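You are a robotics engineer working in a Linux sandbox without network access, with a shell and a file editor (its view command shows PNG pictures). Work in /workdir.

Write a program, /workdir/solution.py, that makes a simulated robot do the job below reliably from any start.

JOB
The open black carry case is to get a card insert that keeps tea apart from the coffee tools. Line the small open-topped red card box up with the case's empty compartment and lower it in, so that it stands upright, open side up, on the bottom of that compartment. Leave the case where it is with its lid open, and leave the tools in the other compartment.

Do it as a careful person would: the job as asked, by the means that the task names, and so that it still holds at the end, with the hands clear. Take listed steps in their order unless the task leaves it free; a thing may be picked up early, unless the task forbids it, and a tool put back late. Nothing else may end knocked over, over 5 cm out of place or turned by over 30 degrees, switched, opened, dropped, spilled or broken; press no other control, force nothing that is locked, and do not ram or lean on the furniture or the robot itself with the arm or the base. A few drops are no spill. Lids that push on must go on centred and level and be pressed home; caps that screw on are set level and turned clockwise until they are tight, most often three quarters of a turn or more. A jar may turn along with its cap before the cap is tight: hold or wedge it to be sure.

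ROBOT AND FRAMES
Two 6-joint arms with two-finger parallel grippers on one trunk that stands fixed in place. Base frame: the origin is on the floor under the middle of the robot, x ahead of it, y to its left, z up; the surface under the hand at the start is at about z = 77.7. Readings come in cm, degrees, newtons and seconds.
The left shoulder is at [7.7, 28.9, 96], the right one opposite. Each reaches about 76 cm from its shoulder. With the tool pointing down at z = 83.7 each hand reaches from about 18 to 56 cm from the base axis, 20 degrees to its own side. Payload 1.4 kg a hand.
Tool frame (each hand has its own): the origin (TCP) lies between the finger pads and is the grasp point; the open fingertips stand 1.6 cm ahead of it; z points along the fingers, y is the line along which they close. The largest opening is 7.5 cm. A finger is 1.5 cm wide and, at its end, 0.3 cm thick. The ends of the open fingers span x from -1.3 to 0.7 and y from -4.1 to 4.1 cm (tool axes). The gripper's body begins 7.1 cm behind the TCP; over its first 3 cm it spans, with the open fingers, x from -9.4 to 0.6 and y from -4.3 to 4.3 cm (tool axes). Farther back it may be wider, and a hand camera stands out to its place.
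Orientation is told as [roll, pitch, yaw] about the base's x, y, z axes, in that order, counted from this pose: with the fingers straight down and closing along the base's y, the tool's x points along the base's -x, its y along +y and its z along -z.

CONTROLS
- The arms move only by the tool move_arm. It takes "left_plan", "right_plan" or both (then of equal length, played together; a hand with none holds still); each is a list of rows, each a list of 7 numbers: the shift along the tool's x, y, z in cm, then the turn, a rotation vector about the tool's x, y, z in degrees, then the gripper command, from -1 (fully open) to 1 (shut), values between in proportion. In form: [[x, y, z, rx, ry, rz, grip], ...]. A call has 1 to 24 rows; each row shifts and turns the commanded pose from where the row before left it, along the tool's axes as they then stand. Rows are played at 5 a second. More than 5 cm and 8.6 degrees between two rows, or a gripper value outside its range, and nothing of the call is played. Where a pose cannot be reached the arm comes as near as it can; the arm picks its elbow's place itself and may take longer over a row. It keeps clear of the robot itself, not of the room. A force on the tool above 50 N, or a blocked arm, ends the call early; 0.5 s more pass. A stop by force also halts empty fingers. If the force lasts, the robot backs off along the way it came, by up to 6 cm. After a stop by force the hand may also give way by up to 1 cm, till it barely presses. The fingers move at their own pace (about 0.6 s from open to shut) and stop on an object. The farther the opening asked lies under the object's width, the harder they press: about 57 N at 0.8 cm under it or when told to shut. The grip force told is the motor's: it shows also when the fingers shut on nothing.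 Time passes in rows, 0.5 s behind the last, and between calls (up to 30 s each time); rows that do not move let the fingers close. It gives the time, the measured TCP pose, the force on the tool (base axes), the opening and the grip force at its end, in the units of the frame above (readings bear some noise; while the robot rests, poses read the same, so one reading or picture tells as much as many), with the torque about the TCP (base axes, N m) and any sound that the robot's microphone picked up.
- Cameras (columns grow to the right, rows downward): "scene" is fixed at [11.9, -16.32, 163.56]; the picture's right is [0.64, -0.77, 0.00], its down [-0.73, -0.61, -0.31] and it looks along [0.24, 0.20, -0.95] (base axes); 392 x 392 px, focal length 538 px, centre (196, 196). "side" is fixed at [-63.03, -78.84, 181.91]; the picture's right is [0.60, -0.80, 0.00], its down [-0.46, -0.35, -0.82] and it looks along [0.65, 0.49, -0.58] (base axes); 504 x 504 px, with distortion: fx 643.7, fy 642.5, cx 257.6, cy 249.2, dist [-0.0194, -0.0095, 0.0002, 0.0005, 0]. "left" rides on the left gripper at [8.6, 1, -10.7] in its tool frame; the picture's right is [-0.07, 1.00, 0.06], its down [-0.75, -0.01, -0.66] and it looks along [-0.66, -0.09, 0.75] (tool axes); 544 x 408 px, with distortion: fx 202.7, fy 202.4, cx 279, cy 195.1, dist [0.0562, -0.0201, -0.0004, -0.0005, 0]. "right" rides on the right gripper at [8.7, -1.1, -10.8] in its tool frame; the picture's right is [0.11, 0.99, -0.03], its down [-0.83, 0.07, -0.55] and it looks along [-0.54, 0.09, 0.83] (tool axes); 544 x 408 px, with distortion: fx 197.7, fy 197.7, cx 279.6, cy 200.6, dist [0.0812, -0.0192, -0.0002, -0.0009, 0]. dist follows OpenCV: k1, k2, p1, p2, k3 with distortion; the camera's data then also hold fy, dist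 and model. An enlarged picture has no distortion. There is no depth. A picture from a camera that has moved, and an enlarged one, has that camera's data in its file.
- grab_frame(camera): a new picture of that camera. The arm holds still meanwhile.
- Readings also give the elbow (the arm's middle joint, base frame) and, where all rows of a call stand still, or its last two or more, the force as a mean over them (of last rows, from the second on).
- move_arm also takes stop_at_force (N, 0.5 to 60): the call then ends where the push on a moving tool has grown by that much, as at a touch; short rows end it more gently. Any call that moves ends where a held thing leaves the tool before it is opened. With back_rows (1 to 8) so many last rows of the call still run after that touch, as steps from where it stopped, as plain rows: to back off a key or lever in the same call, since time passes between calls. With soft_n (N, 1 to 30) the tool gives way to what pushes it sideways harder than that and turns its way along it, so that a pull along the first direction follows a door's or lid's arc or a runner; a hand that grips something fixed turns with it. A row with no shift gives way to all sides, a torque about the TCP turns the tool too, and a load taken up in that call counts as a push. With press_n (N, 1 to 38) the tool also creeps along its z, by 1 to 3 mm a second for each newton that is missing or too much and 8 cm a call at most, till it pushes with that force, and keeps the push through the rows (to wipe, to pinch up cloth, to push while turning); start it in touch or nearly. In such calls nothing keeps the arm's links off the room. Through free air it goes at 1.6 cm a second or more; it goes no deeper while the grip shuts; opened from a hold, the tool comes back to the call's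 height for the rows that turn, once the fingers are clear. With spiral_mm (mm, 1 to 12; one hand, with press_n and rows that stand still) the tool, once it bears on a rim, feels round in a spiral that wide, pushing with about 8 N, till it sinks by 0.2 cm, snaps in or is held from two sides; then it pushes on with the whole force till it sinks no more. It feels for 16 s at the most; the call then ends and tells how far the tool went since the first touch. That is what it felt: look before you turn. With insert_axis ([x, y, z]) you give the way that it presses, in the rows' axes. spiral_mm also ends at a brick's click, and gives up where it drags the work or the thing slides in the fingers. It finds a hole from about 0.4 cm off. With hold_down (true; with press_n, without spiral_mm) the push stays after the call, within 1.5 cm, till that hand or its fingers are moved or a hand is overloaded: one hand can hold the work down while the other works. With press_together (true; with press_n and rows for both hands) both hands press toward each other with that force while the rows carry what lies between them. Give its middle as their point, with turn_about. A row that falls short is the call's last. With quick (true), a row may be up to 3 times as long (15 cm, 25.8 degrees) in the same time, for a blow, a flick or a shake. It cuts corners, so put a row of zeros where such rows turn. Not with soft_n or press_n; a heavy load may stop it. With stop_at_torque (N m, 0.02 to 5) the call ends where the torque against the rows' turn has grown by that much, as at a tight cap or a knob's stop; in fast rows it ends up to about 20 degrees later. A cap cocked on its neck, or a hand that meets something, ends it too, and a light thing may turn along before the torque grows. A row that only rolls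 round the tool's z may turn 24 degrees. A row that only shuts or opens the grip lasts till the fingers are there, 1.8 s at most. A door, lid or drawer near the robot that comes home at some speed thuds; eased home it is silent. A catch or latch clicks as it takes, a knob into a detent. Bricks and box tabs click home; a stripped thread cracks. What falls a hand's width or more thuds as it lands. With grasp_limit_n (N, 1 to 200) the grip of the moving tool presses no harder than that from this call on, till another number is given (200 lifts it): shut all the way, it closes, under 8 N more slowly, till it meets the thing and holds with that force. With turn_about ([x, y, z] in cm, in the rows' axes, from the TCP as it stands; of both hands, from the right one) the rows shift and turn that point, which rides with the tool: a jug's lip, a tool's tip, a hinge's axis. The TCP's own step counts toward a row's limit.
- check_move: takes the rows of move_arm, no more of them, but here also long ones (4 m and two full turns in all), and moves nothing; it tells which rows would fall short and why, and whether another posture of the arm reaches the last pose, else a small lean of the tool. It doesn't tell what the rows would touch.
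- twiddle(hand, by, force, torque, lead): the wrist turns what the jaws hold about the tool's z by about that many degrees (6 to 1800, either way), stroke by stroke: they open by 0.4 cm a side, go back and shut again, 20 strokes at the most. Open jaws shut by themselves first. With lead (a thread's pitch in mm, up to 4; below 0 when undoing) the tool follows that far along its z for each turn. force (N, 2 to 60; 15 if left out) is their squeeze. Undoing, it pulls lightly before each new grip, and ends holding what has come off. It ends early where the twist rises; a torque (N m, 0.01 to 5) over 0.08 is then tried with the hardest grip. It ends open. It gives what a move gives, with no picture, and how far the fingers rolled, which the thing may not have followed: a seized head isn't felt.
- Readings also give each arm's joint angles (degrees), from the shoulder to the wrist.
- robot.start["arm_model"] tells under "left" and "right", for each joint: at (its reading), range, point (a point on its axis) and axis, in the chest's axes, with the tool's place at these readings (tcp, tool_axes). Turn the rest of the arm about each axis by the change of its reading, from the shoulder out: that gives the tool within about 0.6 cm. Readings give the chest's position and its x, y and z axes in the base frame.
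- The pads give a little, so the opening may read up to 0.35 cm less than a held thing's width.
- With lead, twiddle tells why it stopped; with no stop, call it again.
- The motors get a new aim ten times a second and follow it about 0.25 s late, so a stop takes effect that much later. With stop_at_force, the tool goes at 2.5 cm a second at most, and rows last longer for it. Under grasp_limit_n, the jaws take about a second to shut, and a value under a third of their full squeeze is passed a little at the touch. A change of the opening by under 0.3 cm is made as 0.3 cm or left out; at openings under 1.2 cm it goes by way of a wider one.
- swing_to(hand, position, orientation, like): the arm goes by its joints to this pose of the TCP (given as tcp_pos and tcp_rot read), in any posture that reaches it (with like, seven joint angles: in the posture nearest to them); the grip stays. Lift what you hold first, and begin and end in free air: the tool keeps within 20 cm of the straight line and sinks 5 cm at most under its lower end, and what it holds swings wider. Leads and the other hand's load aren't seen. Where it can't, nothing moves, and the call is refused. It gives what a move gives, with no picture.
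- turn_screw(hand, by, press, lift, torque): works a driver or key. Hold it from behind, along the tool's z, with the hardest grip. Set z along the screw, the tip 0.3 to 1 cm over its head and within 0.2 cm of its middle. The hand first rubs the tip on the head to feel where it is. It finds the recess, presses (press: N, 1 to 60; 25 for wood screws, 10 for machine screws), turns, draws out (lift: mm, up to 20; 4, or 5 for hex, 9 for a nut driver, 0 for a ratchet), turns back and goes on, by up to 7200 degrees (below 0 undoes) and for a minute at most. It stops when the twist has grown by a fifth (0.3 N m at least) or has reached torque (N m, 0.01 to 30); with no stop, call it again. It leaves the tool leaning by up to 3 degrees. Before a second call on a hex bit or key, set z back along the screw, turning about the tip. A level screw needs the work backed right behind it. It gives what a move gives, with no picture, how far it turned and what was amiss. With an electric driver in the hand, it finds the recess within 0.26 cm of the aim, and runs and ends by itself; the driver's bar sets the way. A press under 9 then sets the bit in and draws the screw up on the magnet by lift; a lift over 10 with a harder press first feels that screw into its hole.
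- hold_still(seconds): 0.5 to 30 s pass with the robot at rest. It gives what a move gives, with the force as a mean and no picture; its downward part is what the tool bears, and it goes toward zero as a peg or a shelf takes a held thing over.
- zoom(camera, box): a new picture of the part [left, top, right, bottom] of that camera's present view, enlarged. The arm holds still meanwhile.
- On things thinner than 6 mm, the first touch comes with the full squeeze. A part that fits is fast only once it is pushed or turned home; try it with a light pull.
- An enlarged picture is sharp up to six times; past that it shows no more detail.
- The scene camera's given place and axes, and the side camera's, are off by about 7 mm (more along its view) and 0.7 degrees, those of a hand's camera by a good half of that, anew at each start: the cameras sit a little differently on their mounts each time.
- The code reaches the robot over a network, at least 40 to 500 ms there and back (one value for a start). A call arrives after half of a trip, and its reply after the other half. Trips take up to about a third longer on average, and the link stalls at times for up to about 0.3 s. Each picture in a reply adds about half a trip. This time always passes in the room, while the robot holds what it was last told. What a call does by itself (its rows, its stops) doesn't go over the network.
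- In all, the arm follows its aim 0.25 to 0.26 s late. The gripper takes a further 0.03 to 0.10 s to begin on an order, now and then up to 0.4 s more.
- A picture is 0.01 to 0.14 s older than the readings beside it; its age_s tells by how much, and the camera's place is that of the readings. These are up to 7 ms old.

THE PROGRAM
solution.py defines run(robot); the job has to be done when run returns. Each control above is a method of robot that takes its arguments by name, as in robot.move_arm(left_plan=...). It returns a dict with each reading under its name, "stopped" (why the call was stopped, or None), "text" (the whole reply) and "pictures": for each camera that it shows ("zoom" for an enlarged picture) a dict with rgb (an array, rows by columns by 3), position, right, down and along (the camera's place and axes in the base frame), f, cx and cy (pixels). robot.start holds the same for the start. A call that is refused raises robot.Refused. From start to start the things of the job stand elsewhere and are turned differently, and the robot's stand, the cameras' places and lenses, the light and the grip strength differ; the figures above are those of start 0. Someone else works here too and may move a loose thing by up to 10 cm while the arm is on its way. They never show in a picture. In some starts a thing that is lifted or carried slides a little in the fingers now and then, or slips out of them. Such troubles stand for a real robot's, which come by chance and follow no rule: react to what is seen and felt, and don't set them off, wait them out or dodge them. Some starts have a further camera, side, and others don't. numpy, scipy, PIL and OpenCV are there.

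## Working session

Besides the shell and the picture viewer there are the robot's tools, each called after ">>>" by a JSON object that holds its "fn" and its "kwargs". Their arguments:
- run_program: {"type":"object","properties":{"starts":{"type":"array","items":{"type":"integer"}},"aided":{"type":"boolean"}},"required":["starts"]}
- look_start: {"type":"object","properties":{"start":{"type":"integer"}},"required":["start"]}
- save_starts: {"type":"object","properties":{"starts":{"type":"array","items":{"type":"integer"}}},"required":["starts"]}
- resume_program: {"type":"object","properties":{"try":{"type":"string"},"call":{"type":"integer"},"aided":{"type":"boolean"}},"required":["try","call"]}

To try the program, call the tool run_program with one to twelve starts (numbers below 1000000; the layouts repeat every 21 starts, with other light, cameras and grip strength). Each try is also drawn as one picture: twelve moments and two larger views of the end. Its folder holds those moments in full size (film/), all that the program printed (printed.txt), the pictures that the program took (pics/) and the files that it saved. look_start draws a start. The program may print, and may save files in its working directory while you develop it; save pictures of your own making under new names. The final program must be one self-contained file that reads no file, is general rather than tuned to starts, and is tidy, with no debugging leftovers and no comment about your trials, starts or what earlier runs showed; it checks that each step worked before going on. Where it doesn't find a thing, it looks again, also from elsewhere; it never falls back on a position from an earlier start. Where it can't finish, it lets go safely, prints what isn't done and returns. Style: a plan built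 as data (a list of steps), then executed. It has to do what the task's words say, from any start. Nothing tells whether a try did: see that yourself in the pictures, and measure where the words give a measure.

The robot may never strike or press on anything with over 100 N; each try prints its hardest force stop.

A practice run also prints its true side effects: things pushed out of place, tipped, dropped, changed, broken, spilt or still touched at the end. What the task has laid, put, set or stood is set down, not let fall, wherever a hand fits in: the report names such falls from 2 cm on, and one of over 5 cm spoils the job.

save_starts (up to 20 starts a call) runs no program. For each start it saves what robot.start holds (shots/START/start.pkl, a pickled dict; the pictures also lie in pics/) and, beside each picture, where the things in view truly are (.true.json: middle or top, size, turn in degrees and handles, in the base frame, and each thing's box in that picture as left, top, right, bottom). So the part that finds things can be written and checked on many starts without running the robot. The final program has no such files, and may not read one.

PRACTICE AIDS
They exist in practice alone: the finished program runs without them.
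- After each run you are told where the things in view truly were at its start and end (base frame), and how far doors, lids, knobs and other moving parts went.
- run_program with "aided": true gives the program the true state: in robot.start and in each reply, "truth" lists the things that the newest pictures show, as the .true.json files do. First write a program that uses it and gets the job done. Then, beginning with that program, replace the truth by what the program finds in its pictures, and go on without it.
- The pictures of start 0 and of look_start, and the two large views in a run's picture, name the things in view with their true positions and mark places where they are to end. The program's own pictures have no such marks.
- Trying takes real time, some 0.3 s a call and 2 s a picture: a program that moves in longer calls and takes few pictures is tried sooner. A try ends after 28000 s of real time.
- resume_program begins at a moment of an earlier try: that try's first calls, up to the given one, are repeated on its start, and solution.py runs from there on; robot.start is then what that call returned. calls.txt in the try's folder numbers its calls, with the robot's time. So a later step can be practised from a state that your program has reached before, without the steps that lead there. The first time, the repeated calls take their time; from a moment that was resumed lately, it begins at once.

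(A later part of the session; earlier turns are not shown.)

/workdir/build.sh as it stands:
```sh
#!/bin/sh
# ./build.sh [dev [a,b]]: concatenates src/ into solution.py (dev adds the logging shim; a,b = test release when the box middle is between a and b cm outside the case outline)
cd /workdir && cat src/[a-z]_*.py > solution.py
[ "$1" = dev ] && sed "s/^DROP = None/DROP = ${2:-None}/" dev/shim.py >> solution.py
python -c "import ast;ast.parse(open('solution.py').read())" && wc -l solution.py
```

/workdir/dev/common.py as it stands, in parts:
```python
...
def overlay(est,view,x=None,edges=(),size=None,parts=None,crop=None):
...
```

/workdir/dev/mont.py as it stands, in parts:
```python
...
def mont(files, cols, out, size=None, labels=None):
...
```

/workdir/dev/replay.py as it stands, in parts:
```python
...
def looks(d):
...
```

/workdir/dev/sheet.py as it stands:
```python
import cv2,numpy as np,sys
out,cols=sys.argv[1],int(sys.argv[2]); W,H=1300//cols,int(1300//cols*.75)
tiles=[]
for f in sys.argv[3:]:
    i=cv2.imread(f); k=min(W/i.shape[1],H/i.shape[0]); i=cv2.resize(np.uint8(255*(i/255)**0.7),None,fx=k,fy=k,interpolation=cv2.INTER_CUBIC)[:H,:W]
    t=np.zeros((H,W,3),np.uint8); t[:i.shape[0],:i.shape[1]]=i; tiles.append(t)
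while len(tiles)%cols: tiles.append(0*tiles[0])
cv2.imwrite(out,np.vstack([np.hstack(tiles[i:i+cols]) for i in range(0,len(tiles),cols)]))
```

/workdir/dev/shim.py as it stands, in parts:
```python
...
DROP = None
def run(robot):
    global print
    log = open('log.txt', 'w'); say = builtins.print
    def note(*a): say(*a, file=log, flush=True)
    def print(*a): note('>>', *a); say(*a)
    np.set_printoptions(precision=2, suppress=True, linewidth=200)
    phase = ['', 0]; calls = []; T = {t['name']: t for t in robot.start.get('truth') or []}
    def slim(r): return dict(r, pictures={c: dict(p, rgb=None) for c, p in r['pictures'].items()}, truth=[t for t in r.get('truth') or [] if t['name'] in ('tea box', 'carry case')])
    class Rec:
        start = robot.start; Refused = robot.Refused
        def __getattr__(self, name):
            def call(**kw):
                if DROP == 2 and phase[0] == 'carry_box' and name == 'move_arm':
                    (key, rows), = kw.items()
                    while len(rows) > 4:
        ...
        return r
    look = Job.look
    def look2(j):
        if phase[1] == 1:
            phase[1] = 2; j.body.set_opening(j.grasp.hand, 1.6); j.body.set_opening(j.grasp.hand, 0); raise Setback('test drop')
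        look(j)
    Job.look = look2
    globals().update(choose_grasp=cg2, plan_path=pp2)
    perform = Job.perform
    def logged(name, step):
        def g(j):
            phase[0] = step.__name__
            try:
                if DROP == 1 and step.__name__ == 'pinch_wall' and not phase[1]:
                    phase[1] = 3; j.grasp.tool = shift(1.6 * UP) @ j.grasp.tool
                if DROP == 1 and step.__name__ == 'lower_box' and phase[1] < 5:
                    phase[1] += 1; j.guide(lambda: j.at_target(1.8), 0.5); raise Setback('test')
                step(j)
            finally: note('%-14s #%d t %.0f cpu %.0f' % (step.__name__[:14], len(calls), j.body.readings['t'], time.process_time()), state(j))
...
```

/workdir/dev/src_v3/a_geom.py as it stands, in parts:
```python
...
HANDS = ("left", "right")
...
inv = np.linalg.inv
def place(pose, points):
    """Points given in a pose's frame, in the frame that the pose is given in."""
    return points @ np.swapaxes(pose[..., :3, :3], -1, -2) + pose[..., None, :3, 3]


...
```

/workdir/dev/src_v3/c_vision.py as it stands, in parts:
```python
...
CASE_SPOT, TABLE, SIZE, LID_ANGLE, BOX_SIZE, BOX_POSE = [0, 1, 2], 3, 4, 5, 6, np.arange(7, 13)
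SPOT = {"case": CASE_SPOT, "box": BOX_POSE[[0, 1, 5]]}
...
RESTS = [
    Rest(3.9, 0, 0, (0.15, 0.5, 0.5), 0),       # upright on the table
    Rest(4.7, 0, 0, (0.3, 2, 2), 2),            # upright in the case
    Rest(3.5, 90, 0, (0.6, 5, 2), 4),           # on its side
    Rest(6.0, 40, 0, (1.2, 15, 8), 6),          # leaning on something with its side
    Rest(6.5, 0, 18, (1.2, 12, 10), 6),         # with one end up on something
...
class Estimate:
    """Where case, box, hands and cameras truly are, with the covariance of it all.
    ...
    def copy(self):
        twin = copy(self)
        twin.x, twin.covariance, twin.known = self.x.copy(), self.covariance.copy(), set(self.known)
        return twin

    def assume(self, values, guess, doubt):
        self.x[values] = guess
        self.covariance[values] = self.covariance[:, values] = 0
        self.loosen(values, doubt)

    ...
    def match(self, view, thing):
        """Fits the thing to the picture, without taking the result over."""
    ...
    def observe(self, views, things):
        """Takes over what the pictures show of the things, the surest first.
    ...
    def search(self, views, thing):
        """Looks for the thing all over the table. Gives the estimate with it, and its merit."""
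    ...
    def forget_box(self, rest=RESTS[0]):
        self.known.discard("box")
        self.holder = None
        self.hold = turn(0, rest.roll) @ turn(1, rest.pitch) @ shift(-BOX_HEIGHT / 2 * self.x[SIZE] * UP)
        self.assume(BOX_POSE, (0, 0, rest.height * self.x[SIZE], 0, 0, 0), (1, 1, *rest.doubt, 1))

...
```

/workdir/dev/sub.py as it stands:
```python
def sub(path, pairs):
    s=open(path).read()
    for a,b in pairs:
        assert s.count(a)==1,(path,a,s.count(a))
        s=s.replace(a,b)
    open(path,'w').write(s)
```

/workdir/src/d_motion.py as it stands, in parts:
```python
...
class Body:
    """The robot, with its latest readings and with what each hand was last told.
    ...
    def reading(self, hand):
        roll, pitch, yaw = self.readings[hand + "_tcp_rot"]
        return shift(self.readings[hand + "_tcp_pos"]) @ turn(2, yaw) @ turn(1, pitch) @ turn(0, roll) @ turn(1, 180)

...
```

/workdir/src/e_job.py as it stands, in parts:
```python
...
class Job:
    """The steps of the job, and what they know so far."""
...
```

>>> {"fn": "run_program", "kwargs": {"starts": [300,301,302,303,304,305,306,307,308,309,310], "aided": false}}

```text
start 300: the program ran to its end; ended at 85 s after 63 calls; force stops 0; side effects: none; picture: runs/024_start300/film.png
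truly, at the start (base frame, cm): tea box middle [42.1, -4.6, 73.6], turned -40.0 degrees; carry case right compartment top [54.5, 14.0, 70.7], turned -99.0 degrees; glass carafe middle [52.8, -46.0, 77.9], turned -123.0 degrees; zip slider middle [46.8, 33.5, 74.2], slid to 21.59 (shut 0.0, open 21.6); carry case middle [55.6, 21.2, 72.4], turned -99.0 degrees; coffee scoop middle [53.0, 28.6, 71.7], turned -92.0 degrees; tamping mat middle [47.3, -65.1, 70.1], turned -98.0 degrees; lid middle [44.8, 46.8, 79.2], turned -98.0 degrees; coffee tamper middle [48.9, -66.9, 72.4], turned -88.0 degrees; coffee leveller middle [46.2, -70.7, 71.9], turned -88.0 degrees; steel milk jug middle [53.6, -23.0, 74.9], turned -74.0 degrees; dosing funnel middle [60.0, 28.0, 72.2], turned -97.0 degrees; case lid middle [70.5, 18.8, 83.7], turned to 105.0 degrees (shut 0.0, open 105.0); orange marmalade jar middle [44.8, 46.8, 74.8], turned -98.0 degrees; long spoon middle [51.4, -59.8, 70.5], turned -37.0 degrees; press lever middle [68.5, -27.9, 92.9], turned to -0.0 degrees (shut 0.0, open 110.0)
truly, at the end (base frame, cm): tea box middle [54.5, 14.0, 74.4], turned -9.0 degrees; carry case right compartment top [54.5, 14.0, 70.7], turned -99.0 degrees; lid middle [44.8, 46.8, 79.2], turned -98.0 degrees; zip slider middle [46.8, 33.5, 74.2], slid to 21.59 (shut 0.0, open 21.6)
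truly, parts that move: zip slider slides from 0 (shut) to 216 (open) mm: 215.9 at the start, 215.9 to 215.9 on the way, 215.9 at the end; case lid turns from 0 (shut) to 105 (open) degrees: 105 at the start, 105 to 105 on the way, 105 at the end; press lever turns from 0 (shut) to 110 (open) degrees: -0 at the start, -0 to -0 on the way, -0 at the end; press piston slides from -1 (shut) to 80 (open) mm: -0 at the start, -0 to -0 on the way, -0 at the end; mill crank turns from 0 (shut) to 360 (open) degrees: -0 at the start, -0 to -0 on the way, -0 at the end; dial turns from 0 (shut) to 355 (open) degrees: 0 at the start, 0 to 0 on the way, 0 at the end
The box stands upright in the empty compartment.
Done.

start 301: the program ran to its end; ended at 104 s after 68 calls; force stops 0; side effects: none; picture: runs/024_start301/film.png
truly, at the start (base frame, cm): tea box middle [45.0, -12.6, 74.4], turned 73.0 degrees; carry case right compartment top [51.8, 15.5, 71.5], turned -52.0 degrees; zip slider middle [32.0, 23.3, 75.0], slid to 21.9 (shut 0.0, open 21.9); coffee scoop middle [40.0, 24.5, 72.6], turned -45.0 degrees; carry case middle [47.3, 21.3, 73.1], turned -52.0 degrees; dosing funnel middle [45.3, 29.3, 73.1], turned -50.0 degrees; case lid middle [59.4, 30.6, 84.6], turned to 105.0 degrees (shut 0.0, open 105.0); press lever middle [65.8, -23.6, 94.0], turned to -0.0 degrees (shut 0.0, open 110.0); glass carafe middle [48.2, -40.2, 78.8], turned -111.0 degrees; press piston middle [68.6, -17.3, 86.9], slid to -0.0 (shut -0.1, open 8.1); brew cylinder middle [68.4, -17.6, 85.6], turned -114.0 degrees; filter basket middle [67.6, -15.4, 81.7], turned 118.0 degrees; lever espresso press middle [66.9, -21.4, 83.7], turned -114.0 degrees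; cut glass bowl middle [67.7, -17.4, 74.3], turned -86.0 degrees; rubber cup pad middle [68.3, -18.0, 71.5], turned -114.0 degrees; steel dosing cup middle [67.5, -41.0, 74.7], turned -75.0 degrees
truly, at the end (base frame, cm): tea box middle [51.7, 15.3, 75.2], turned -142.0 degrees; carry case right compartment top [51.8, 15.5, 71.5], turned -52.0 degrees; zip slider middle [32.0, 23.3, 75.0], slid to 21.9 (shut 0.0, open 21.9); coffee scoop middle [40.0, 24.5, 72.6], turned -45.0 degrees; glass carafe middle [48.2, -40.2, 78.8], turned -111.0 degrees; case lid middle [59.4, 30.6, 84.6], turned to 105.0 degrees (shut 0.0, open 105.0); press lever middle [65.8, -23.6, 94.0], turned to -0.0 degrees (shut 0.0, open 110.0); dosing funnel middle [45.3, 29.3, 73.1], turned -50.0 degrees
truly, parts that move: zip slider slides from 0 (shut) to 219 (open) mm: 219 at the start, 219 to 219 on the way, 219 at the end; case lid turns from 0 (shut) to 105 (open) degrees: 105 at the start, 105 to 105 on the way, 105 at the end; press lever turns from 0 (shut) to 110 (open) degrees: -0 at the start, -0 to -0 on the way, -0 at the end; press piston slides from -1 (shut) to 81 (open) mm: -0 at the start, -0 to -0 on the way, -0 at the end; mill crank turns from 0 (shut) to 360 (open) degrees: -0 at the start, -0 to -0 on the way, -0 at the end
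The box stands upright in the empty compartment.
Done.

start 302: the program ran to its end; ended at 88 s after 68 calls; force stops 0; side effects: none; picture: runs/024_start302/film.png
truly, at the start (base frame, cm): tea box middle [45.3, -14.6, 72.0], turned -67.0 degrees; carry case right compartment top [46.4, 23.2, 69.1], turned 88.0 degrees; case lid middle [31.3, 16.4, 82.0], turned to 105.0 degrees (shut 0.0, open 105.0); dosing funnel middle [42.8, 8.7, 70.8], turned 91.0 degrees; coffee scoop middle [49.7, 9.0, 70.2], turned 96.0 degrees; zip slider middle [56.5, 5.0, 72.6], slid to 21.44 (shut 0.0, open 21.4); carry case middle [46.2, 16.0, 70.8], turned 88.0 degrees; lid middle [69.3, 1.5, 87.0], turned 29.0 degrees; long life milk carton middle [69.3, 1.5, 77.8], turned 29.0 degrees; press lever middle [70.9, -26.9, 91.1], turned to -0.0 degrees (shut 0.0, open 110.0); press piston middle [73.4, -20.7, 84.2], slid to -0.0 (shut -0.1, open 7.9); brew cylinder middle [73.2, -21.0, 83.0], turned -112.0 degrees; filter basket middle [72.3, -18.8, 79.1], turned 120.0 degrees; lever espresso press middle [71.8, -24.7, 81.1], turned -112.0 degrees; cut glass bowl middle [72.5, -20.8, 72.0], turned -84.0 degrees; rubber cup pad middle [73.1, -21.3, 69.2], turned -112.0 degrees
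truly, at the end (base frame, cm): tea box middle [46.8, 23.0, 72.7], turned 0.0 degrees; carry case right compartment top [46.4, 23.2, 69.1], turned 88.0 degrees; case lid middle [31.3, 16.4, 82.0], turned to 105.0 degrees (shut 0.0, open 105.0)
truly, parts that move: case lid turns from 0 (shut) to 105 (open) degrees: 105 at the start, 105 to 105 on the way, 105 at the end; zip slider slides from 0 (shut) to 214 (open) mm: 214.4 at the start, 214.4 to 214.4 on the way, 214.4 at the end; press lever turns from 0 (shut) to 110 (open) degrees: -0 at the start, -0 to -0 on the way, -0 at the end; press piston slides from -1 (shut) to 79 (open) mm: -0 at the start, -0 to -0 on the way, -0 at the end; dial turns from 0 (shut) to 355 (open) degrees: 0 at the start, 0 to 0 on the way, 0 at the end; mill crank turns from 0 (shut) to 360 (open) degrees: -0 at the start, -0 to -0 on the way, -0 at the end
The box stands upright in the empty compartment.
Done.

start 303: the program ran to its end; ended at 86 s after 68 calls; force stops 0; side effects: none; picture: runs/024_start303/film.png
truly, at the start (base frame, cm): tea box middle [42.6, -12.7, 71.9], turned -97.0 degrees; carry case right compartment top [50.4, 2.7, 69.0], turned -101.0 degrees; zip slider middle [43.4, 22.2, 72.4], slid to 21.39 (shut 0.0, open 21.4); coffee scoop middle [49.4, 17.1, 70.0], turned -93.0 degrees; carry case middle [51.8, 9.8, 70.6], turned -101.0 degrees; dosing funnel middle [56.3, 16.4, 70.6], turned -98.0 degrees; press lever middle [61.5, -41.0, 91.0], turned to -0.0 degrees (shut 0.0, open 110.0); case lid middle [66.4, 7.0, 81.8], turned to 105.0 degrees (shut 0.0, open 105.0); press piston middle [65.3, -35.5, 84.1], slid to -0.0 (shut -0.1, open 7.9); brew cylinder middle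 [65.1, -35.8, 82.9], turned -125.0 degrees; filter basket middle [64.7, -33.5, 79.0], turned 107.0 degrees; lever espresso press middle [62.9, -39.1, 80.9], turned -125.0 degrees; glass carafe middle [42.1, -53.9, 76.2], turned -65.0 degrees; cut glass bowl middle [64.5, -35.4, 71.8], turned -97.0 degrees; steel milk jug middle [48.9, 41.8, 73.3], turned 82.0 degrees; rubber cup pad middle [64.9, -36.1, 69.0], turned -125.0 degrees
truly, at the end (base frame, cm): tea box middle [50.8, 2.5, 72.6], turned -10.0 degrees; carry case right compartment top [50.4, 2.7, 69.0], turned -101.0 degrees; press lever middle [61.5, -41.0, 91.0], turned to -0.0 degrees (shut 0.0, open 110.0); zip slider middle [43.4, 22.2, 72.4], slid to 21.39 (shut 0.0, open 21.4)
truly, parts that move: zip slider slides from 0 (shut) to 214 (open) mm: 213.9 at the start, 213.9 to 213.9 on the way, 213.9 at the end; press lever turns from 0 (shut) to 110 (open) degrees: -0 at the start, -0 to -0 on the way, -0 at the end; case lid turns from 0 (shut) to 105 (open) degrees: 105 at the start, 105 to 105 on the way, 105 at the end; press piston slides from -1 (shut) to 79 (open) mm: -0 at the start, -0 to -0 on the way, -0 at the end; mill crank turns from 0 (shut) to 360 (open) degrees: -0 at the start, -0 to -0 on the way, -0 at the end; dial turns from 0 (shut) to 355 (open) degrees: 0 at the start, 0 to 0 on the way, 0 at the end
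The box stands upright in the empty compartment.
Done.

start 304: the program ran to its end; ended at 114 s after 61 calls; force stops 0; side effects: none; picture: runs/024_start304/film.png
truly, at the start (base frame, cm): tea box middle [44.8, -19.9, 80.9], turned 147.0 degrees; carry case right compartment top [53.3, 2.7, 77.7], turned -82.0 degrees; zip slider middle [38.7, 20.7, 81.5], slid to 23.86 (shut 0.0, open 23.9); coffee scoop middle [46.9, 17.5, 78.9], turned -74.0 degrees; carry case middle [52.1, 10.6, 79.5], turned -82.0 degrees; dosing funnel middle [54.5, 19.3, 79.6], turned -79.0 degrees; cast iron weight middle [42.8, -43.7, 84.1], turned 116.0 degrees; glass carafe middle [50.4, -58.3, 85.7], turned -48.0 degrees; case lid middle [68.6, 13.0, 92.0], turned to 105.0 degrees (shut 0.0, open 105.0); golden syrup bottle middle [41.3, 43.0, 85.1], turned 147.0 degrees; tamping mat middle [42.3, -77.7, 77.1], turned -102.0 degrees; long spoon middle [42.7, -71.6, 77.6], turned -52.0 degrees; coffee tamper middle [44.0, -79.9, 79.3], turned -92.0 degrees; coffee leveller middle [40.7, -84.0, 79.3], turned -92.0 degrees
truly, at the end (base frame, cm): tea box middle [53.4, 2.8, 81.7], turned -171.0 degrees; carry case right compartment top [53.3, 2.7, 77.7], turned -82.0 degrees; golden syrup bottle flip lid middle [41.3, 43.1, 93.7], turned to -0.0 degrees (shut 0.0, open 150.0); zip slider middle [38.7, 20.7, 81.5], slid to 23.86 (shut 0.0, open 23.9); golden syrup bottle middle [41.3, 43.0, 85.1], turned 147.0 degrees; cast iron weight middle [42.8, -43.7, 84.1], turned 116.0 degrees; coffee scoop middle [46.9, 17.5, 78.9], turned -74.0 degrees; dosing funnel middle [54.5, 19.3, 79.6], turned -79.0 degrees; press lever middle [68.4, -38.3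, 102.2], turned to -0.0 degrees (shut 0.0, open 110.0)
truly, parts that move: zip slider slides from 0 (shut) to 239 (open) mm: 238.6 at the start, 238.6 to 238.6 on the way, 238.6 at the end; case lid turns from 0 (shut) to 105 (open) degrees: 105 at the start, 105 to 105 on the way, 105 at the end; press lever turns from 0 (shut) to 110 (open) degrees: -0 at the start, -0 to -0 on the way, -0 at the end; golden syrup bottle flip lid turns from 0 (shut) to 150 (open) degrees: -0 at the start, -0 to -0 on the way, -0 at the end; press piston slides from -1 (shut) to 88 (open) mm: -0 at the start, -0 to -0 on the way, -0 at the end; mill crank turns from 0 (shut) to 360 (open) degrees: -0 at the start, -0 to -0 on the way, -0 at the end; dial turns from 0 (shut) to 355 (open) degrees: 0 at the start, 0 to 0 on the way, 0 at the end
The box stands upright in the empty compartment.
Done.

start 305: the program ran to its end; ended at 90 s after 66 calls; force stops 0; side effects: none; picture: runs/024_start305/film.png
truly, at the start (base frame, cm): tea box middle [49.0, -11.9, 75.8], turned -89.0 degrees; carry case right compartment top [54.2, 9.4, 72.8], turned -75.0 degrees; zip slider middle [38.5, 24.7, 76.4], slid to 22.54 (shut 0.0, open 22.5); coffee scoop middle [46.6, 22.6, 73.9], turned -67.0 degrees; carry case middle [52.2, 16.7, 74.5], turned -75.0 degrees; golden syrup bottle flip lid middle [47.0, -36.4, 88.1], turned to -0.0 degrees (shut 0.0, open 150.0); dosing funnel middle [53.5, 25.1, 74.4], turned -72.0 degrees; golden syrup bottle middle [47.0, -36.4, 79.8], turned -153.0 degrees; case lid middle [67.4, 20.8, 86.3], turned to 105.0 degrees (shut 0.0, open 105.0)
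truly, at the end (base frame, cm): tea box middle [53.8, 9.8, 76.6], turned 15.0 degrees; carry case right compartment top [54.2, 9.4, 72.8], turned -75.0 degrees; golden syrup bottle flip lid middle [47.0, -36.4, 88.1], turned to -0.0 degrees (shut 0.0, open 150.0); zip slider middle [38.5, 24.7, 76.4], slid to 22.54 (shut 0.0, open 22.5); golden syrup bottle middle [47.0, -36.4, 79.8], turned -153.0 degrees; coffee scoop middle [46.6, 22.6, 73.9], turned -67.0 degrees
truly, parts that move: zip slider slides from 0 (shut) to 225 (open) mm: 225.4 at the start, 225.4 to 225.4 on the way, 225.4 at the end; golden syrup bottle flip lid turns from 0 (shut) to 150 (open) degrees: -0 at the start, -0 to -0 on the way, -0 at the end; case lid turns from 0 (shut) to 105 (open) degrees: 105 at the start, 105 to 105 on the way, 105 at the end; press piston slides from -1 (shut) to 84 (open) mm: -0 at the start, -0 to -0 on the way, -0 at the end; press lever turns from 0 (shut) to 110 (open) degrees: -0 at the start, -0 to -0 on the way, -0 at the end; mill crank turns from 0 (shut) to 360 (open) degrees: -0 at the start, -0 to -0 on the way, -0 at the end
The box stands upright in the empty compartment.
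Done.

start 306: the program ran to its end; ended at 86 s after 63 calls; force stops 0; side effects: none; picture: runs/024_start306/film.png
truly, at the start (base frame, cm): tea box middle [51.6, -14.4, 76.5], turned -115.0 degrees; carry case right compartment top [61.0, 7.2, 73.5], turned -5.0 degrees; zip slider middle [41.2, -2.1, 77.0], slid to 22.51 (shut 0.0, open 22.5); coffee scoop middle [46.0, 4.7, 74.6], turned 2.0 degrees; tumbler middle [52.9, -37.0, 77.3], turned 168.0 degrees; dosing funnel middle [46.0, 12.0, 75.1], turned -3.0 degrees; carry case middle [53.4, 7.9, 75.2], turned -5.0 degrees; case lid middle [54.9, 23.6, 86.9], turned to 105.0 degrees (shut 0.0, open 105.0); press lever middle [69.9, -36.5, 96.6], turned to -0.0 degrees (shut 0.0, open 110.0); press piston middle [73.7, -30.6, 89.3], slid to -0.0 (shut -0.1, open 8.3); brew cylinder middle [73.5, -30.9, 88.0], turned -123.0 degrees; lever espresso press middle [71.3, -34.4, 86.0], turned -124.0 degrees; cut glass bowl middle [71.6, -33.3, 76.4], turned -101.0 degrees; glass carafe middle [50.2, -54.1, 81.0], turned -142.0 degrees; rubber cup pad middle [72.1, -34.0, 73.5], turned -130.0 degrees
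truly, at the end (base frame, cm): tea box middle [60.8, 7.3, 77.2], turned -94.0 degrees; carry case right compartment top [61.0, 7.2, 73.5], turned -5.0 degrees; case lid middle [54.9, 23.6, 86.9], turned to 105.0 degrees (shut 0.0, open 105.0); tumbler middle [52.9, -37.0, 77.3], turned 168.0 degrees; dosing funnel middle [46.0, 12.0, 75.1], turned -3.0 degrees
truly, parts that move: zip slider slides from 0 (shut) to 225 (open) mm: 225.1 at the start, 225.1 to 225.1 on the way, 225.1 at the end; case lid turns from 0 (shut) to 105 (open) degrees: 105 at the start, 105 to 105 on the way, 105 at the end; press lever turns from 0 (shut) to 110 (open) degrees: -0 at the start, -0 to -0 on the way, -0 at the end; press piston slides from -1 (shut) to 83 (open) mm: -0 at the start, -0 to -0 on the way, -0 at the end; mill crank turns from 0 (shut) to 360 (open) degrees: -0 at the start, -0 to -0 on the way, -0 at the end; dial turns from 0 (shut) to 355 (open) degrees: 0 at the start, 0 to 0 on the way, 0 at the end
The box stands upright in the empty compartment.
Done.

start 307: the program ran to its end; ended at 96 s after 61 calls; force stops 0; side effects: none; picture: runs/024_start307/film.png
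truly, at the start (base frame, cm): tea box middle [42.5, -7.9, 73.4], turned -59.0 degrees; carry case right compartment top [44.0, 9.7, 70.5], turned -95.0 degrees; zip slider middle [34.8, 28.6, 74.0], slid to 21.58 (shut 0.0, open 21.6); carry case middle [44.6, 17.0, 72.2], turned -95.0 degrees; coffee scoop middle [41.4, 24.1, 71.6], turned -87.0 degrees; dosing funnel middle [48.4, 24.1, 72.0], turned -92.0 degrees; case lid middle [59.6, 15.7, 83.5], turned to 105.0 degrees (shut 0.0, open 105.0); lid middle [35.6, 50.0, 79.0], turned -93.0 degrees; orange marmalade jar middle [35.6, 50.0, 74.6], turned -93.0 degrees; press lever middle [69.5, -26.3, 92.7], turned to -0.0 degrees (shut 0.0, open 110.0); dial middle [60.4, 45.5, 74.2], turned to 0.0 degrees (shut 0.0, open 355.0); press piston middle [71.5, -19.9, 85.7], slid to -0.0 (shut -0.1, open 8.0); kitchen timer middle [60.4, 45.5, 71.4], turned -20.0 degrees; brew cylinder middle [71.4, -20.2, 84.5], turned -108.0 degrees; filter basket middle [70.3, -18.1, 80.6], turned 124.0 degrees
truly, at the end (base frame, cm): tea box middle [44.2, 9.7, 74.2], turned -4.0 degrees; carry case right compartment top [44.0, 9.7, 70.5], turned -95.0 degrees; zip slider middle [34.8, 28.6, 74.0], slid to 21.58 (shut 0.0, open 21.6); lid middle [35.6, 50.0, 79.0], turned -93.0 degrees; coffee scoop middle [41.4, 24.1, 71.6], turned -87.0 degrees; orange marmalade jar middle [35.6, 50.0, 74.6], turned -93.0 degrees; case lid middle [59.6, 15.7, 83.5], turned to 105.0 degrees (shut 0.0, open 105.0); dosing funnel middle [48.5, 24.1, 72.0], turned -92.0 degrees
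truly, parts that move: zip slider slides from 0 (shut) to 216 (open) mm: 215.8 at the start, 215.8 to 215.8 on the way, 215.8 at the end; case lid turns from 0 (shut) to 105 (open) degrees: 105 at the start, 105 to 105 on the way, 105 at the end; press lever turns from 0 (shut) to 110 (open) degrees: -0 at the start, -0 to -0 on the way, -0 at the end; dial turns from 0 (shut) to 355 (open) degrees: 0 at the start, 0 to 0 on the way, 0 at the end; press piston slides from -1 (shut) to 80 (open) mm: -0 at the start, -0 to -0 on the way, -0 at the end; mill crank turns from 0 (shut) to 360 (open) degrees: -0 at the start, -0 to -0 on the way, -0 at the end
The box stands upright in the empty compartment.
Done.

start 308: the program ran to its end; ended at 124 s after 81 calls; force stops 0; side effects: none; picture: runs/024_start308/film.png
truly, at the start (base frame, cm): tea box middle [37.0, -6.9, 76.9], turned -116.0 degrees; carry case right compartment top [61.4, 18.3, 73.9], turned 12.0 degrees; zip slider middle [45.3, 3.5, 77.5], slid to 22.46 (shut 0.0, open 22.5); coffee scoop middle [47.8, 11.4, 74.9], turned 19.0 degrees; steel milk jug middle [59.1, -8.9, 78.3], turned 53.0 degrees; case lid middle [50.8, 32.0, 87.4], turned to 105.0 degrees (shut 0.0, open 105.0); dosing funnel middle [45.7, 18.4, 75.5], turned 14.0 degrees; carry case middle [54.0, 16.7, 75.6], turned 12.0 degrees; filter basket middle [66.4, -23.0, 84.4], turned 112.0 degrees; press piston middle [67.2, -25.1, 89.7], slid to -0.0 (shut -0.1, open 8.3); brew cylinder middle [67.0, -25.4, 88.4], turned -120.0 degrees; press lever middle [63.7, -31.2, 97.0], turned to -0.0 degrees (shut 0.0, open 110.0); cut glass bowl middle [63.7, -28.2, 76.9], turned -74.0 degrees; lever espresso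 press middle [65.0, -29.0, 86.4], turned -121.0 degrees; rubber cup pad middle [64.4, -28.7, 74.0], turned -102.0 degrees
truly, at the end (base frame, cm): tea box middle [61.2, 18.3, 77.7], turned -77.0 degrees; carry case right compartment top [61.4, 18.3, 73.9], turned 12.0 degrees; case lid middle [50.8, 32.0, 87.4], turned to 105.0 degrees (shut 0.0, open 105.0); press lever middle [63.7, -31.2, 97.0], turned to -0.0 degrees (shut 0.0, open 110.0); dosing funnel middle [45.7, 18.4, 75.5], turned 14.0 degrees; glass carafe middle [50.4, -48.7, 81.4], turned -98.0 degrees; coffee scoop middle [47.8, 11.4, 74.9], turned 19.0 degrees
truly, parts that move: zip slider slides from 0 (shut) to 225 (open) mm: 224.6 at the start, 224.6 to 224.6 on the way, 224.6 at the end; case lid turns from 0 (shut) to 105 (open) degrees: 105 at the start, 105 to 105 on the way, 105 at the end; press piston slides from -1 (shut) to 83 (open) mm: -0 at the start, -0 to -0 on the way, -0 at the end; press lever turns from 0 (shut) to 110 (open) degrees: -0 at the start, -0 to -0 on the way, -0 at the end; mill crank turns from 0 (shut) to 360 (open) degrees: -0 at the start, -0 to -0 on the way, -0 at the end
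Could not line the fingers up with the wall: the box is not where it was.
The box stands upright in the empty compartment.
Done.

start 309: the program ran to its end; ended at 97 s after 64 calls; force stops 0; side effects: none; picture: runs/024_start309/film.png
truly, at the start (base frame, cm): tea box middle [46.3, -2.4, 81.1], turned 164.0 degrees; carry case right compartment top [44.0, 14.7, 77.9], turned -98.0 degrees; glass carafe middle [57.5, -51.1, 85.9], turned -64.0 degrees; carry case middle [45.2, 22.7, 79.7], turned -98.0 degrees; zip slider middle [35.2, 36.2, 81.7], slid to 24.01 (shut 0.0, open 24.0); coffee scoop middle [42.2, 30.8, 79.0], turned -91.0 degrees; dosing funnel middle [50.0, 30.3, 79.6], turned -96.0 degrees; long spoon middle [47.6, -67.4, 77.7], turned -46.0 degrees; tamping mat middle [47.9, -73.7, 77.2], turned -96.0 degrees; case lid middle [61.8, 20.2, 92.3], turned to 105.0 degrees (shut 0.0, open 105.0); coffee tamper middle [49.7, -75.5, 79.6], turned -86.0 degrees; lid middle [54.3, -20.1, 97.8], turned 44.0 degrees; long life milk carton middle [54.3, -20.1, 87.5], turned 44.0 degrees; cream pot lid middle [66.3, -60.7, 81.0], turned -121.0 degrees; coffee leveller middle [46.8, -80.3, 79.2], turned -86.0 degrees; press lever middle [70.1, -31.6, 102.5], turned to -0.0 degrees (shut 0.0, open 110.0)
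truly, at the end (base frame, cm): tea box middle [43.7, 15.0, 81.9], turned 172.0 degrees; carry case right compartment top [44.0, 14.7, 77.9], turned -98.0 degrees; lid middle [54.3, -20.1, 97.8], turned 44.0 degrees; zip slider middle [35.2, 36.2, 81.7], slid to 24.01 (shut 0.0, open 24.0); coffee scoop middle [42.2, 30.8, 79.0], turned -91.0 degrees; long life milk carton middle [54.3, -20.1, 87.5], turned 44.0 degrees; carry case middle [45.2, 22.7, 79.7], turned -98.0 degrees; lid middle [40.3, 55.5, 87.3], turned 126.0 degrees; dosing funnel middle [50.0, 30.3, 79.6], turned -96.0 degrees; case lid middle [61.8, 20.2, 92.3], turned to 105.0 degrees (shut 0.0, open 105.0); orange marmalade jar middle [40.3, 55.5, 82.4], turned 126.0 degrees; press lever middle [70.1, -31.6, 102.5], turned to -0.0 degrees (shut 0.0, open 110.0)
truly, parts that move: zip slider slides from 0 (shut) to 240 (open) mm: 240.1 at the start, 240.1 to 240.1 on the way, 240.1 at the end; case lid turns from 0 (shut) to 105 (open) degrees: 105 at the start, 105 to 105 on the way, 105 at the end; press lever turns from 0 (shut) to 110 (open) degrees: -0 at the start, -0 to -0 on the way, -0 at the end; mill crank turns from 0 (shut) to 360 (open) degrees: -0 at the start, -0 to -0 on the way, -0 at the end; dial turns from 0 (shut) to 355 (open) degrees: 0 at the start, 0 to 0 on the way, 0 at the end
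The box stands upright in the empty compartment.
Done.

start 310: the program ran to its end; ended at 116 s after 72 calls; force stops 0; side effects: none; picture: runs/024_start310/film.png
truly, at the start (base frame, cm): tea box middle [52.2, -9.3, 82.6], turned -176.0 degrees; carry case right compartment top [60.6, 13.3, 79.3], turned -103.0 degrees; glass carafe middle [55.3, -51.2, 87.4], turned -126.0 degrees; tamping mat middle [50.0, -70.3, 78.7], turned -107.0 degrees; coffee tamper middle [51.4, -71.9, 81.1], turned -96.0 degrees; long spoon middle [50.9, -64.3, 79.2], turned -56.0 degrees; coffee leveller middle [47.9, -76.3, 80.9], turned -96.0 degrees; zip slider middle [53.7, 35.7, 83.2], slid to 24.12 (shut 0.0, open 24.1); carry case middle [62.5, 21.2, 81.2], turned -103.0 degrees
truly, at the end (base frame, cm): tea box middle [61.2, 13.3, 83.4], turned 167.0 degrees; carry case right compartment top [60.6, 13.3, 79.3], turned -103.0 degrees; zip slider middle [53.7, 35.7, 83.2], slid to 24.12 (shut 0.0, open 24.1); glass carafe middle [55.3, -51.2, 87.4], turned -126.0 degrees
truly, parts that move: zip slider slides from 0 (shut) to 241 (open) mm: 241.2 at the start, 241.2 to 241.2 on the way, 241.2 at the end; golden syrup bottle flip lid turns from 0 (shut) to 150 (open) degrees: -0 at the start, -0 to -0 on the way, -0 at the end; case lid turns from 0 (shut) to 105 (open) degrees: 105 at the start, 105 to 105 on the way, 105 at the end; press piston slides from -1 (shut) to 89 (open) mm: -0 at the start, -0 to -0 on the way, -0 at the end; press lever turns from 0 (shut) to 110 (open) degrees: -0 at the start, -0 to -0 on the way, -0 at the end; dial turns from 0 (shut) to 355 (open) degrees: 0 at the start, 0 to 0 on the way, 0 at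 the end
The box stands upright in the empty compartment.
Done.
```

```bash
cd /workdir && python - <<'E'
import sys; sys.path.insert(0,'dev')
from sub import sub
sub('dev/shim.py',[("    perform = Job.perform\n","    perform = Job.perform\n    if DROP == 3: globals()['ROUNDS'] = 1; note(list(robot.start), list(robot.start['pictures']))\n")])
E
./build.sh dev 3
```

```text
1496 solution.py
```

>>> {"fn": "resume_program", "kwargs": {"try": "021_start210", "call": 45, "aided": true}}

```text
start 210: the program crashed; ended at 78 s after 0 calls; force stops 0; side effects: tea box tipped; picture: runs/025_start210/film.png
truly, at the start (base frame, cm): tea box middle [39.4, -21.5, 81.7], turned 52.0 degrees; carry case right compartment top [40.8, 5.2, 78.5], turned -169.0 degrees; carry case middle [48.7, 6.8, 80.3], turned -169.0 degrees; case lid middle [52.0, -9.5, 92.9], turned to 105.0 degrees (shut 0.0, open 105.0); dosing funnel middle [57.5, 4.9, 80.2], turned -166.0 degrees; coffee scoop middle [55.4, 12.4, 79.6], turned -161.0 degrees; zip slider middle [58.1, 20.8, 82.3], slid to 23.93 (shut 0.0, open 23.9); press lever middle [60.5, -42.5, 103.1], turned to -0.0 degrees (shut 0.0, open 110.0); brew cylinder middle [64.5, -36.7, 94.0], turned -124.0 degrees; filter basket middle [64.1, -34.1, 89.7], turned 107.0 degrees; lever espresso press middle [62.1, -40.4, 91.8], turned -125.0 degrees; cut glass bowl middle [63.8, -36.3, 81.8], turned -97.0 degrees; rubber cup pad middle [64.4, -37.1, 78.6], turned -125.0 degrees; glass carafe middle [37.2, -63.8, 86.5], turned -62.0 degrees; dial middle [66.7, 32.8, 82.6], turned to 0.0 degrees (shut 0.0, open 355.0); kitchen timer middle [66.7, 32.8, 79.5], turned -110.0 degrees
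truly, at the end (base frame, cm): tea box middle [32.2, -25.6, 81.1], turned 45.0 degrees; carry case right compartment top [40.8, 5.2, 78.5], turned -169.0 degrees; case lid middle [52.0, -9.5, 92.9], turned to 105.0 degrees (shut 0.0, open 105.0); press lever middle [60.5, -42.5, 103.1], turned to -0.0 degrees (shut 0.0, open 110.0); press piston middle [64.8, -36.4, 95.3], slid to -0.0 (shut -0.1, open 8.9); brew cylinder middle [64.5, -36.7, 94.0], turned -124.0 degrees; filter basket middle [64.1, -34.1, 89.7], turned 107.0 degrees; carry case middle [48.7, 6.8, 80.3], turned -169.0 degrees
truly, parts that move: case lid turns from 0 (shut) to 105 (open) degrees: 105 at the start, 105 to 105 on the way, 105 at the end; zip slider slides from 0 (shut) to 239 (open) mm: 239.3 at the start, 239.3 to 239.3 on the way, 239.3 at the end; press lever turns from 0 (shut) to 110 (open) degrees: -0 at the start, -0 to -0 on the way, -0 at the end; dial turns from 0 (shut) to 355 (open) degrees: 0 at the start, 0 to 0 on the way, 0 at the end; press piston slides from -1 (shut) to 89 (open) mm: -0 at the start, -0 to -0 on the way, -0 at the end
Traceback (most recent call last):
  File "solution.py", line 1493, in run
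    try: _run(Rec())
         ~~~~^^^^^^^
  File "solution.py", line 1397, in run
    job = Job(robot)
  File "solution.py", line 1057, in __init__
    self.body = Body(robot)
                ~~~~^^^^^^^
  File "solution.py", line 933, in __init__
    self.models = {hand: Arm(hand, robot.start) for hand in HANDS}
                         ~~~^^^^^^^^^^^^^^^^^^^
  File "solution.py", line 117, in __init__
    self.camera = np.array(model["tool_axes"]) @ (start["pictures"][hand]["position"] - tcp)
                                                  ~~~~~~~~~~~~~~~~~^^^^^^
KeyError: 'left'
```

```bash
cd /workdir && python - <<'E'
import sys; sys.path.insert(0,'dev')
from sub import sub
sub('dev/shim.py',[("    phase = ['', 0];","""    for h in HANDS if not robot.start['pictures'] else ():
        r = robot.grab_frame(camera=h); p = r['pictures'][h]; m = robot.start['arm_model'][h]
        rd = Body.reading(type('B', (), {'readings': r}), h); off = place(inv(rd), np.array([p['position']]))[0]
        robot.start['pictures'][h] = dict(p, position=np.array(m['tcp']) + robot.start['chest position'] + off @ np.array(m['tool_axes']))
    phase = ['', 0];"""),
("globals()['ROUNDS'] = 1; note(list(robot.start), list(robot.start['pictures']))","globals()['ROUNDS'] = 1")])
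E
./build.sh dev 3
```

```text
1500 solution.py
```

>>> {"fn": "resume_program", "kwargs": {"try": "021_start210", "call": 45, "aided": true}}

```text
start 210: the program crashed; ended at 78 s after 1 calls; force stops 0; side effects: tea box tipped; picture: runs/026_start210/film.png
truly, at the start (base frame, cm): tea box middle [39.4, -21.5, 81.7], turned 52.0 degrees; carry case right compartment top [40.8, 5.2, 78.5], turned -169.0 degrees; carry case middle [48.7, 6.8, 80.3], turned -169.0 degrees; case lid middle [52.0, -9.5, 92.9], turned to 105.0 degrees (shut 0.0, open 105.0); dosing funnel middle [57.5, 4.9, 80.2], turned -166.0 degrees; coffee scoop middle [55.4, 12.4, 79.6], turned -161.0 degrees; zip slider middle [58.1, 20.8, 82.3], slid to 23.93 (shut 0.0, open 23.9); press lever middle [60.5, -42.5, 103.1], turned to -0.0 degrees (shut 0.0, open 110.0); brew cylinder middle [64.5, -36.7, 94.0], turned -124.0 degrees; filter basket middle [64.1, -34.1, 89.7], turned 107.0 degrees; lever espresso press middle [62.1, -40.4, 91.8], turned -125.0 degrees; cut glass bowl middle [63.8, -36.3, 81.8], turned -97.0 degrees; rubber cup pad middle [64.4, -37.1, 78.6], turned -125.0 degrees; glass carafe middle [37.2, -63.8, 86.5], turned -62.0 degrees; dial middle [66.7, 32.8, 82.6], turned to 0.0 degrees (shut 0.0, open 355.0); kitchen timer middle [66.7, 32.8, 79.5], turned -110.0 degrees
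truly, at the end (base frame, cm): tea box middle [32.2, -25.6, 81.1], turned 45.0 degrees; carry case right compartment top [40.8, 5.2, 78.5], turned -169.0 degrees; case lid middle [52.0, -9.5, 92.9], turned to 105.0 degrees (shut 0.0, open 105.0); press lever middle [60.5, -42.5, 103.1], turned to -0.0 degrees (shut 0.0, open 110.0); press piston middle [64.8, -36.4, 95.3], slid to -0.0 (shut -0.1, open 8.9); brew cylinder middle [64.5, -36.7, 94.0], turned -124.0 degrees; zip slider middle [58.1, 20.8, 82.3], slid to 23.93 (shut 0.0, open 23.9); filter basket middle [64.1, -34.1, 89.7], turned 107.0 degrees; carry case middle [48.7, 6.8, 80.3], turned -169.0 degrees
truly, parts that move: case lid turns from 0 (shut) to 105 (open) degrees: 105 at the start, 105 to 105 on the way, 105 at the end; zip slider slides from 0 (shut) to 239 (open) mm: 239.3 at the start, 239.3 to 239.3 on the way, 239.3 at the end; press lever turns from 0 (shut) to 110 (open) degrees: -0 at the start, -0 to -0 on the way, -0 at the end; dial turns from 0 (shut) to 355 (open) degrees: 0 at the start, 0 to 0 on the way, 0 at the end; press piston slides from -1 (shut) to 89 (open) mm: -0 at the start, -0 to -0 on the way, -0 at the end
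Traceback (most recent call last):
  File "solution.py", line 1423, in run
    rd = Body.reading(type('B', (), {'readings': r}), h); off = place(inv(rd), np.array([p['position']]))[0]
  File "solution.py", line 940, in reading
    roll, pitch, yaw = self.readings[hand + "_tcp_rot"]
                       ~~~~~~~~~~~~~^^^^^^^^^^^^^^^^^^^
KeyError: 'left_tcp_rot'
```

>>> {"fn": "resume_program", "kwargs": {"try": "021_start205", "call": 55, "aided": true}}

```text
start 205: the program crashed; ended at 101 s after 1 calls; force stops 0; side effects: tea box tipped; case was pushed out of place; tea box was dropped, not set down; picture: runs/027_start205/film.png
truly, at the start (base frame, cm): tea box middle [52.2, -9.3, 82.6], turned -176.0 degrees; carry case right compartment top [60.6, 13.3, 79.3], turned -103.0 degrees; zip slider middle [53.7, 35.7, 83.2], slid to 24.12 (shut 0.0, open 24.1); carry case middle [62.5, 21.2, 81.2], turned -103.0 degrees; coffee scoop middle [60.3, 29.6, 80.6], turned -96.0 degrees; dosing funnel middle [68.0, 28.4, 81.2], turned -101.0 degrees
truly, at the end (base frame, cm): tea box middle [63.4, 24.3, 82.8], turned 161.0 degrees; glass carafe middle [55.3, -51.2, 87.4], turned -126.0 degrees; zip slider middle [58.6, 44.3, 83.2], slid to 24.12 (shut 0.0, open 24.1)
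truly, parts that move: zip slider slides from 0 (shut) to 241 (open) mm: 241.2 at the start, 241.2 to 241.2 on the way, 241.2 at the end; golden syrup bottle flip lid turns from 0 (shut) to 150 (open) degrees: -0 at the start, -0 to -0 on the way, -0 at the end; case lid turns from 0 (shut) to 105 (open) degrees: 105 at the start, 105 to 105 on the way, 105 at the end; press piston slides from -1 (shut) to 89 (open) mm: -0 at the start, -0 to -0 on the way, -0 at the end; press lever turns from 0 (shut) to 110 (open) degrees: -0 at the start, -0 to -0 on the way, -0 at the end; dial turns from 0 (shut) to 355 (open) degrees: 0 at the start, 0 to 0 on the way, 0 at the end
Traceback (most recent call last):
  File "solution.py", line 1423, in run
    rd = Body.reading(type('B', (), {'readings': r}), h); off = place(inv(rd), np.array([p['position']]))[0]
  File "solution.py", line 940, in reading
    roll, pitch, yaw = self.readings[hand + "_tcp_rot"]
                       ~~~~~~~~~~~~~^^^^^^^^^^^^^^^^^^^
KeyError: 'left_tcp_rot'
```

```bash
cd /workdir && sed -i "s/{'readings': r}/{'readings': robot.start}/" dev/shim.py && ./build.sh dev 3
```

```text
1500 solution.py
```

>>> {"fn": "resume_program", "kwargs": {"try": "021_start210", "call": 45, "aided": true}}

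```text
start 210: the program ran to its end; ended at 119 s after 17 calls; force stops 0; side effects: tea box tipped; picture: runs/028_start210/film.png
truly, at the start (base frame, cm): tea box middle [39.4, -21.5, 81.7], turned 52.0 degrees; carry case right compartment top [40.8, 5.2, 78.5], turned -169.0 degrees; carry case middle [48.7, 6.8, 80.3], turned -169.0 degrees; case lid middle [52.0, -9.5, 92.9], turned to 105.0 degrees (shut 0.0, open 105.0); dosing funnel middle [57.5, 4.9, 80.2], turned -166.0 degrees; coffee scoop middle [55.4, 12.4, 79.6], turned -161.0 degrees; zip slider middle [58.1, 20.8, 82.3], slid to 23.93 (shut 0.0, open 23.9); press lever middle [60.5, -42.5, 103.1], turned to -0.0 degrees (shut 0.0, open 110.0); brew cylinder middle [64.5, -36.7, 94.0], turned -124.0 degrees; filter basket middle [64.1, -34.1, 89.7], turned 107.0 degrees; lever espresso press middle [62.1, -40.4, 91.8], turned -125.0 degrees; cut glass bowl middle [63.8, -36.3, 81.8], turned -97.0 degrees; rubber cup pad middle [64.4, -37.1, 78.6], turned -125.0 degrees; glass carafe middle [37.2, -63.8, 86.5], turned -62.0 degrees; dial middle [66.7, 32.8, 82.6], turned to 0.0 degrees (shut 0.0, open 355.0); kitchen timer middle [66.7, 32.8, 79.5], turned -110.0 degrees
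truly, at the end (base frame, cm): tea box middle [32.2, -25.6, 81.1], turned 45.0 degrees; carry case right compartment top [40.8, 5.2, 78.5], turned -169.0 degrees; case lid middle [52.0, -9.5, 92.9], turned to 105.0 degrees (shut 0.0, open 105.0); press lever middle [60.5, -42.5, 103.1], turned to -0.0 degrees (shut 0.0, open 110.0); press piston middle [64.8, -36.4, 95.3], slid to -0.0 (shut -0.1, open 8.9); brew cylinder middle [64.5, -36.7, 94.0], turned -124.0 degrees; zip slider middle [58.1, 20.8, 82.3], slid to 23.93 (shut 0.0, open 23.9); filter basket middle [64.1, -34.1, 89.7], turned 107.0 degrees; carry case middle [48.7, 6.8, 80.3], turned -169.0 degrees
truly, parts that move: case lid turns from 0 (shut) to 105 (open) degrees: 105 at the start, 105 to 105 on the way, 105 at the end; zip slider slides from 0 (shut) to 239 (open) mm: 239.3 at the start, 239.3 to 239.3 on the way, 239.3 at the end; press lever turns from 0 (shut) to 110 (open) degrees: -0 at the start, -0 to -0 on the way, -0 at the end; dial turns from 0 (shut) to 355 (open) degrees: 0 at the start, 0 to 0 on the way, 0 at the end; press piston slides from -1 (shut) to 89 (open) mm: -0 at the start, -0 to -0 on the way, -0 at the end
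Could not find the box: it shows from nowhere.
Not done: the box does not stand in the empty compartment.
```

```bash
cd /workdir && head -10 runs/028_start210/log.txt | cut -c1-100; ls runs/028_start210/pics/*.png | xargs -n1 basename | tr '\n' ' '; d=runs/028_start210/pics; python dev/sheet.py pics/b210.png 3 $(ls $d/*_scene.png | tail -n 1) $(ls $d/*_right.png | tail -n 1) $(ls $d/*_left.png | tail -n 1)
```

```text
raise_hands    #0 t 78 cpu 0 
     search case 134 [ 48.56   6.91 191.89  77.99   1.04 104.78   1.  ]
find_case      #3 t 78 cpu 4 
     search box 2 [  0.99  31.61 -21.17   4.04   0.1    0.03  45.66]
     search box 2 [  0.99  31.48 -19.51   4.8    1.31   0.18  44.54]
     search box 3 [  1.    40.76  42.98   3.69   1.45  -0.41 182.51]
     search box 0 [  1.    72.51 -47.78   6.31   1.57   0.97  81.06]
     search box 4 [  1.    27.87 -21.03   5.49   6.22 -10.26  34.27]
     search box 3 [  1.    28.78 -12.92   8.35   9.57   0.63  45.15]
     search box 1 [  1.    57.62  39.22   4.07  -0.03   0.06 139.29]
057_left.png 058_right.png 059_scene.png 060_left.png 061_right.png 064_scene.png 065_left.png 066_right.png 069_scene.png 070_left.png 071_right.png 074_scene.png 075_left.png 076_right.png 
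```

View /workdir/pics/b210.png

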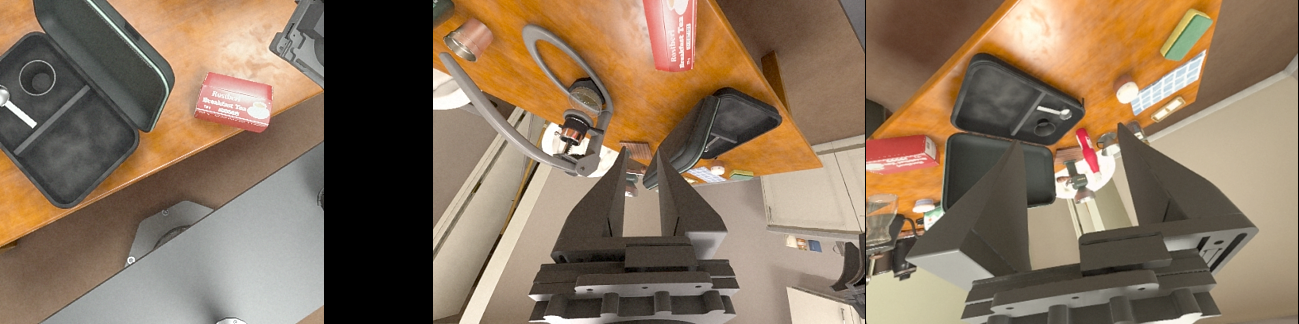

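```bash
cd /workdir && mkdir -p runs/028_start210/extra && mv runs/028_start210/pics/05[78]_* runs/028_start210/extra/ 2>/dev/null; cat > dev/u1.py <<'E'
import sys; sys.path.insert(0,'/workdir/dev')
from replay import *
body,L=looks('028_start210'); ims=[]
for n,views,T in L[:3]:
    est,m=Estimate(body.models).search(views,'case'); b=T['tea box']
    for yaw in (0,180):
        e=est.copy(); e.forget_box(RESTS[2]); e.known.add('box'); e.assume(SPOT['box'],[*b['centre'][:2],b['yaw']+yaw],(1,1,5))
        print(n,yaw,[(v.camera,'%.0f/%.0f'%(mm.seen,mm.expected)) for v in views for mm in [e.match(v,'box')]],end=' ')
        if n==L[0][0]: ims+=[overlay(e,v,e.match(v,'box').x,parts=['box'],crop=1.6) for v in views]
        print(e.observe(views,['box']),e.x[BOX_POSE])
mont(ims,3,'pics/u1.png',(420,315))
E
python dev/u1.py
```

```text
Traceback (most recent call last):
  File "/workdir/dev/u1.py", line 3, in <module>
    body,L=looks('028_start210'); ims=[]
           ~~~~~^^^^^^^^^^^^^^^^
  File "/workdir/dev/replay.py", line 20, in looks
    R=load(d); body=Body(Fake(R['start'])); out=[]; cur=[]; T={t['name']:t for t in R['start'].get('truth') or []}
  File "/workdir/dev/replay.py", line 8, in load
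    for c,p in r['pictures'].items(): p['rgb']=cv2.imread(F[c].pop(0))[...,::-1]
                                                          ~~~~~~~~^^^
IndexError: pop from empty list
```

View /workdir/pics/u1.png

```text
The path /workdir/pics/u1.png does not exist. Please provide a valid path.
```

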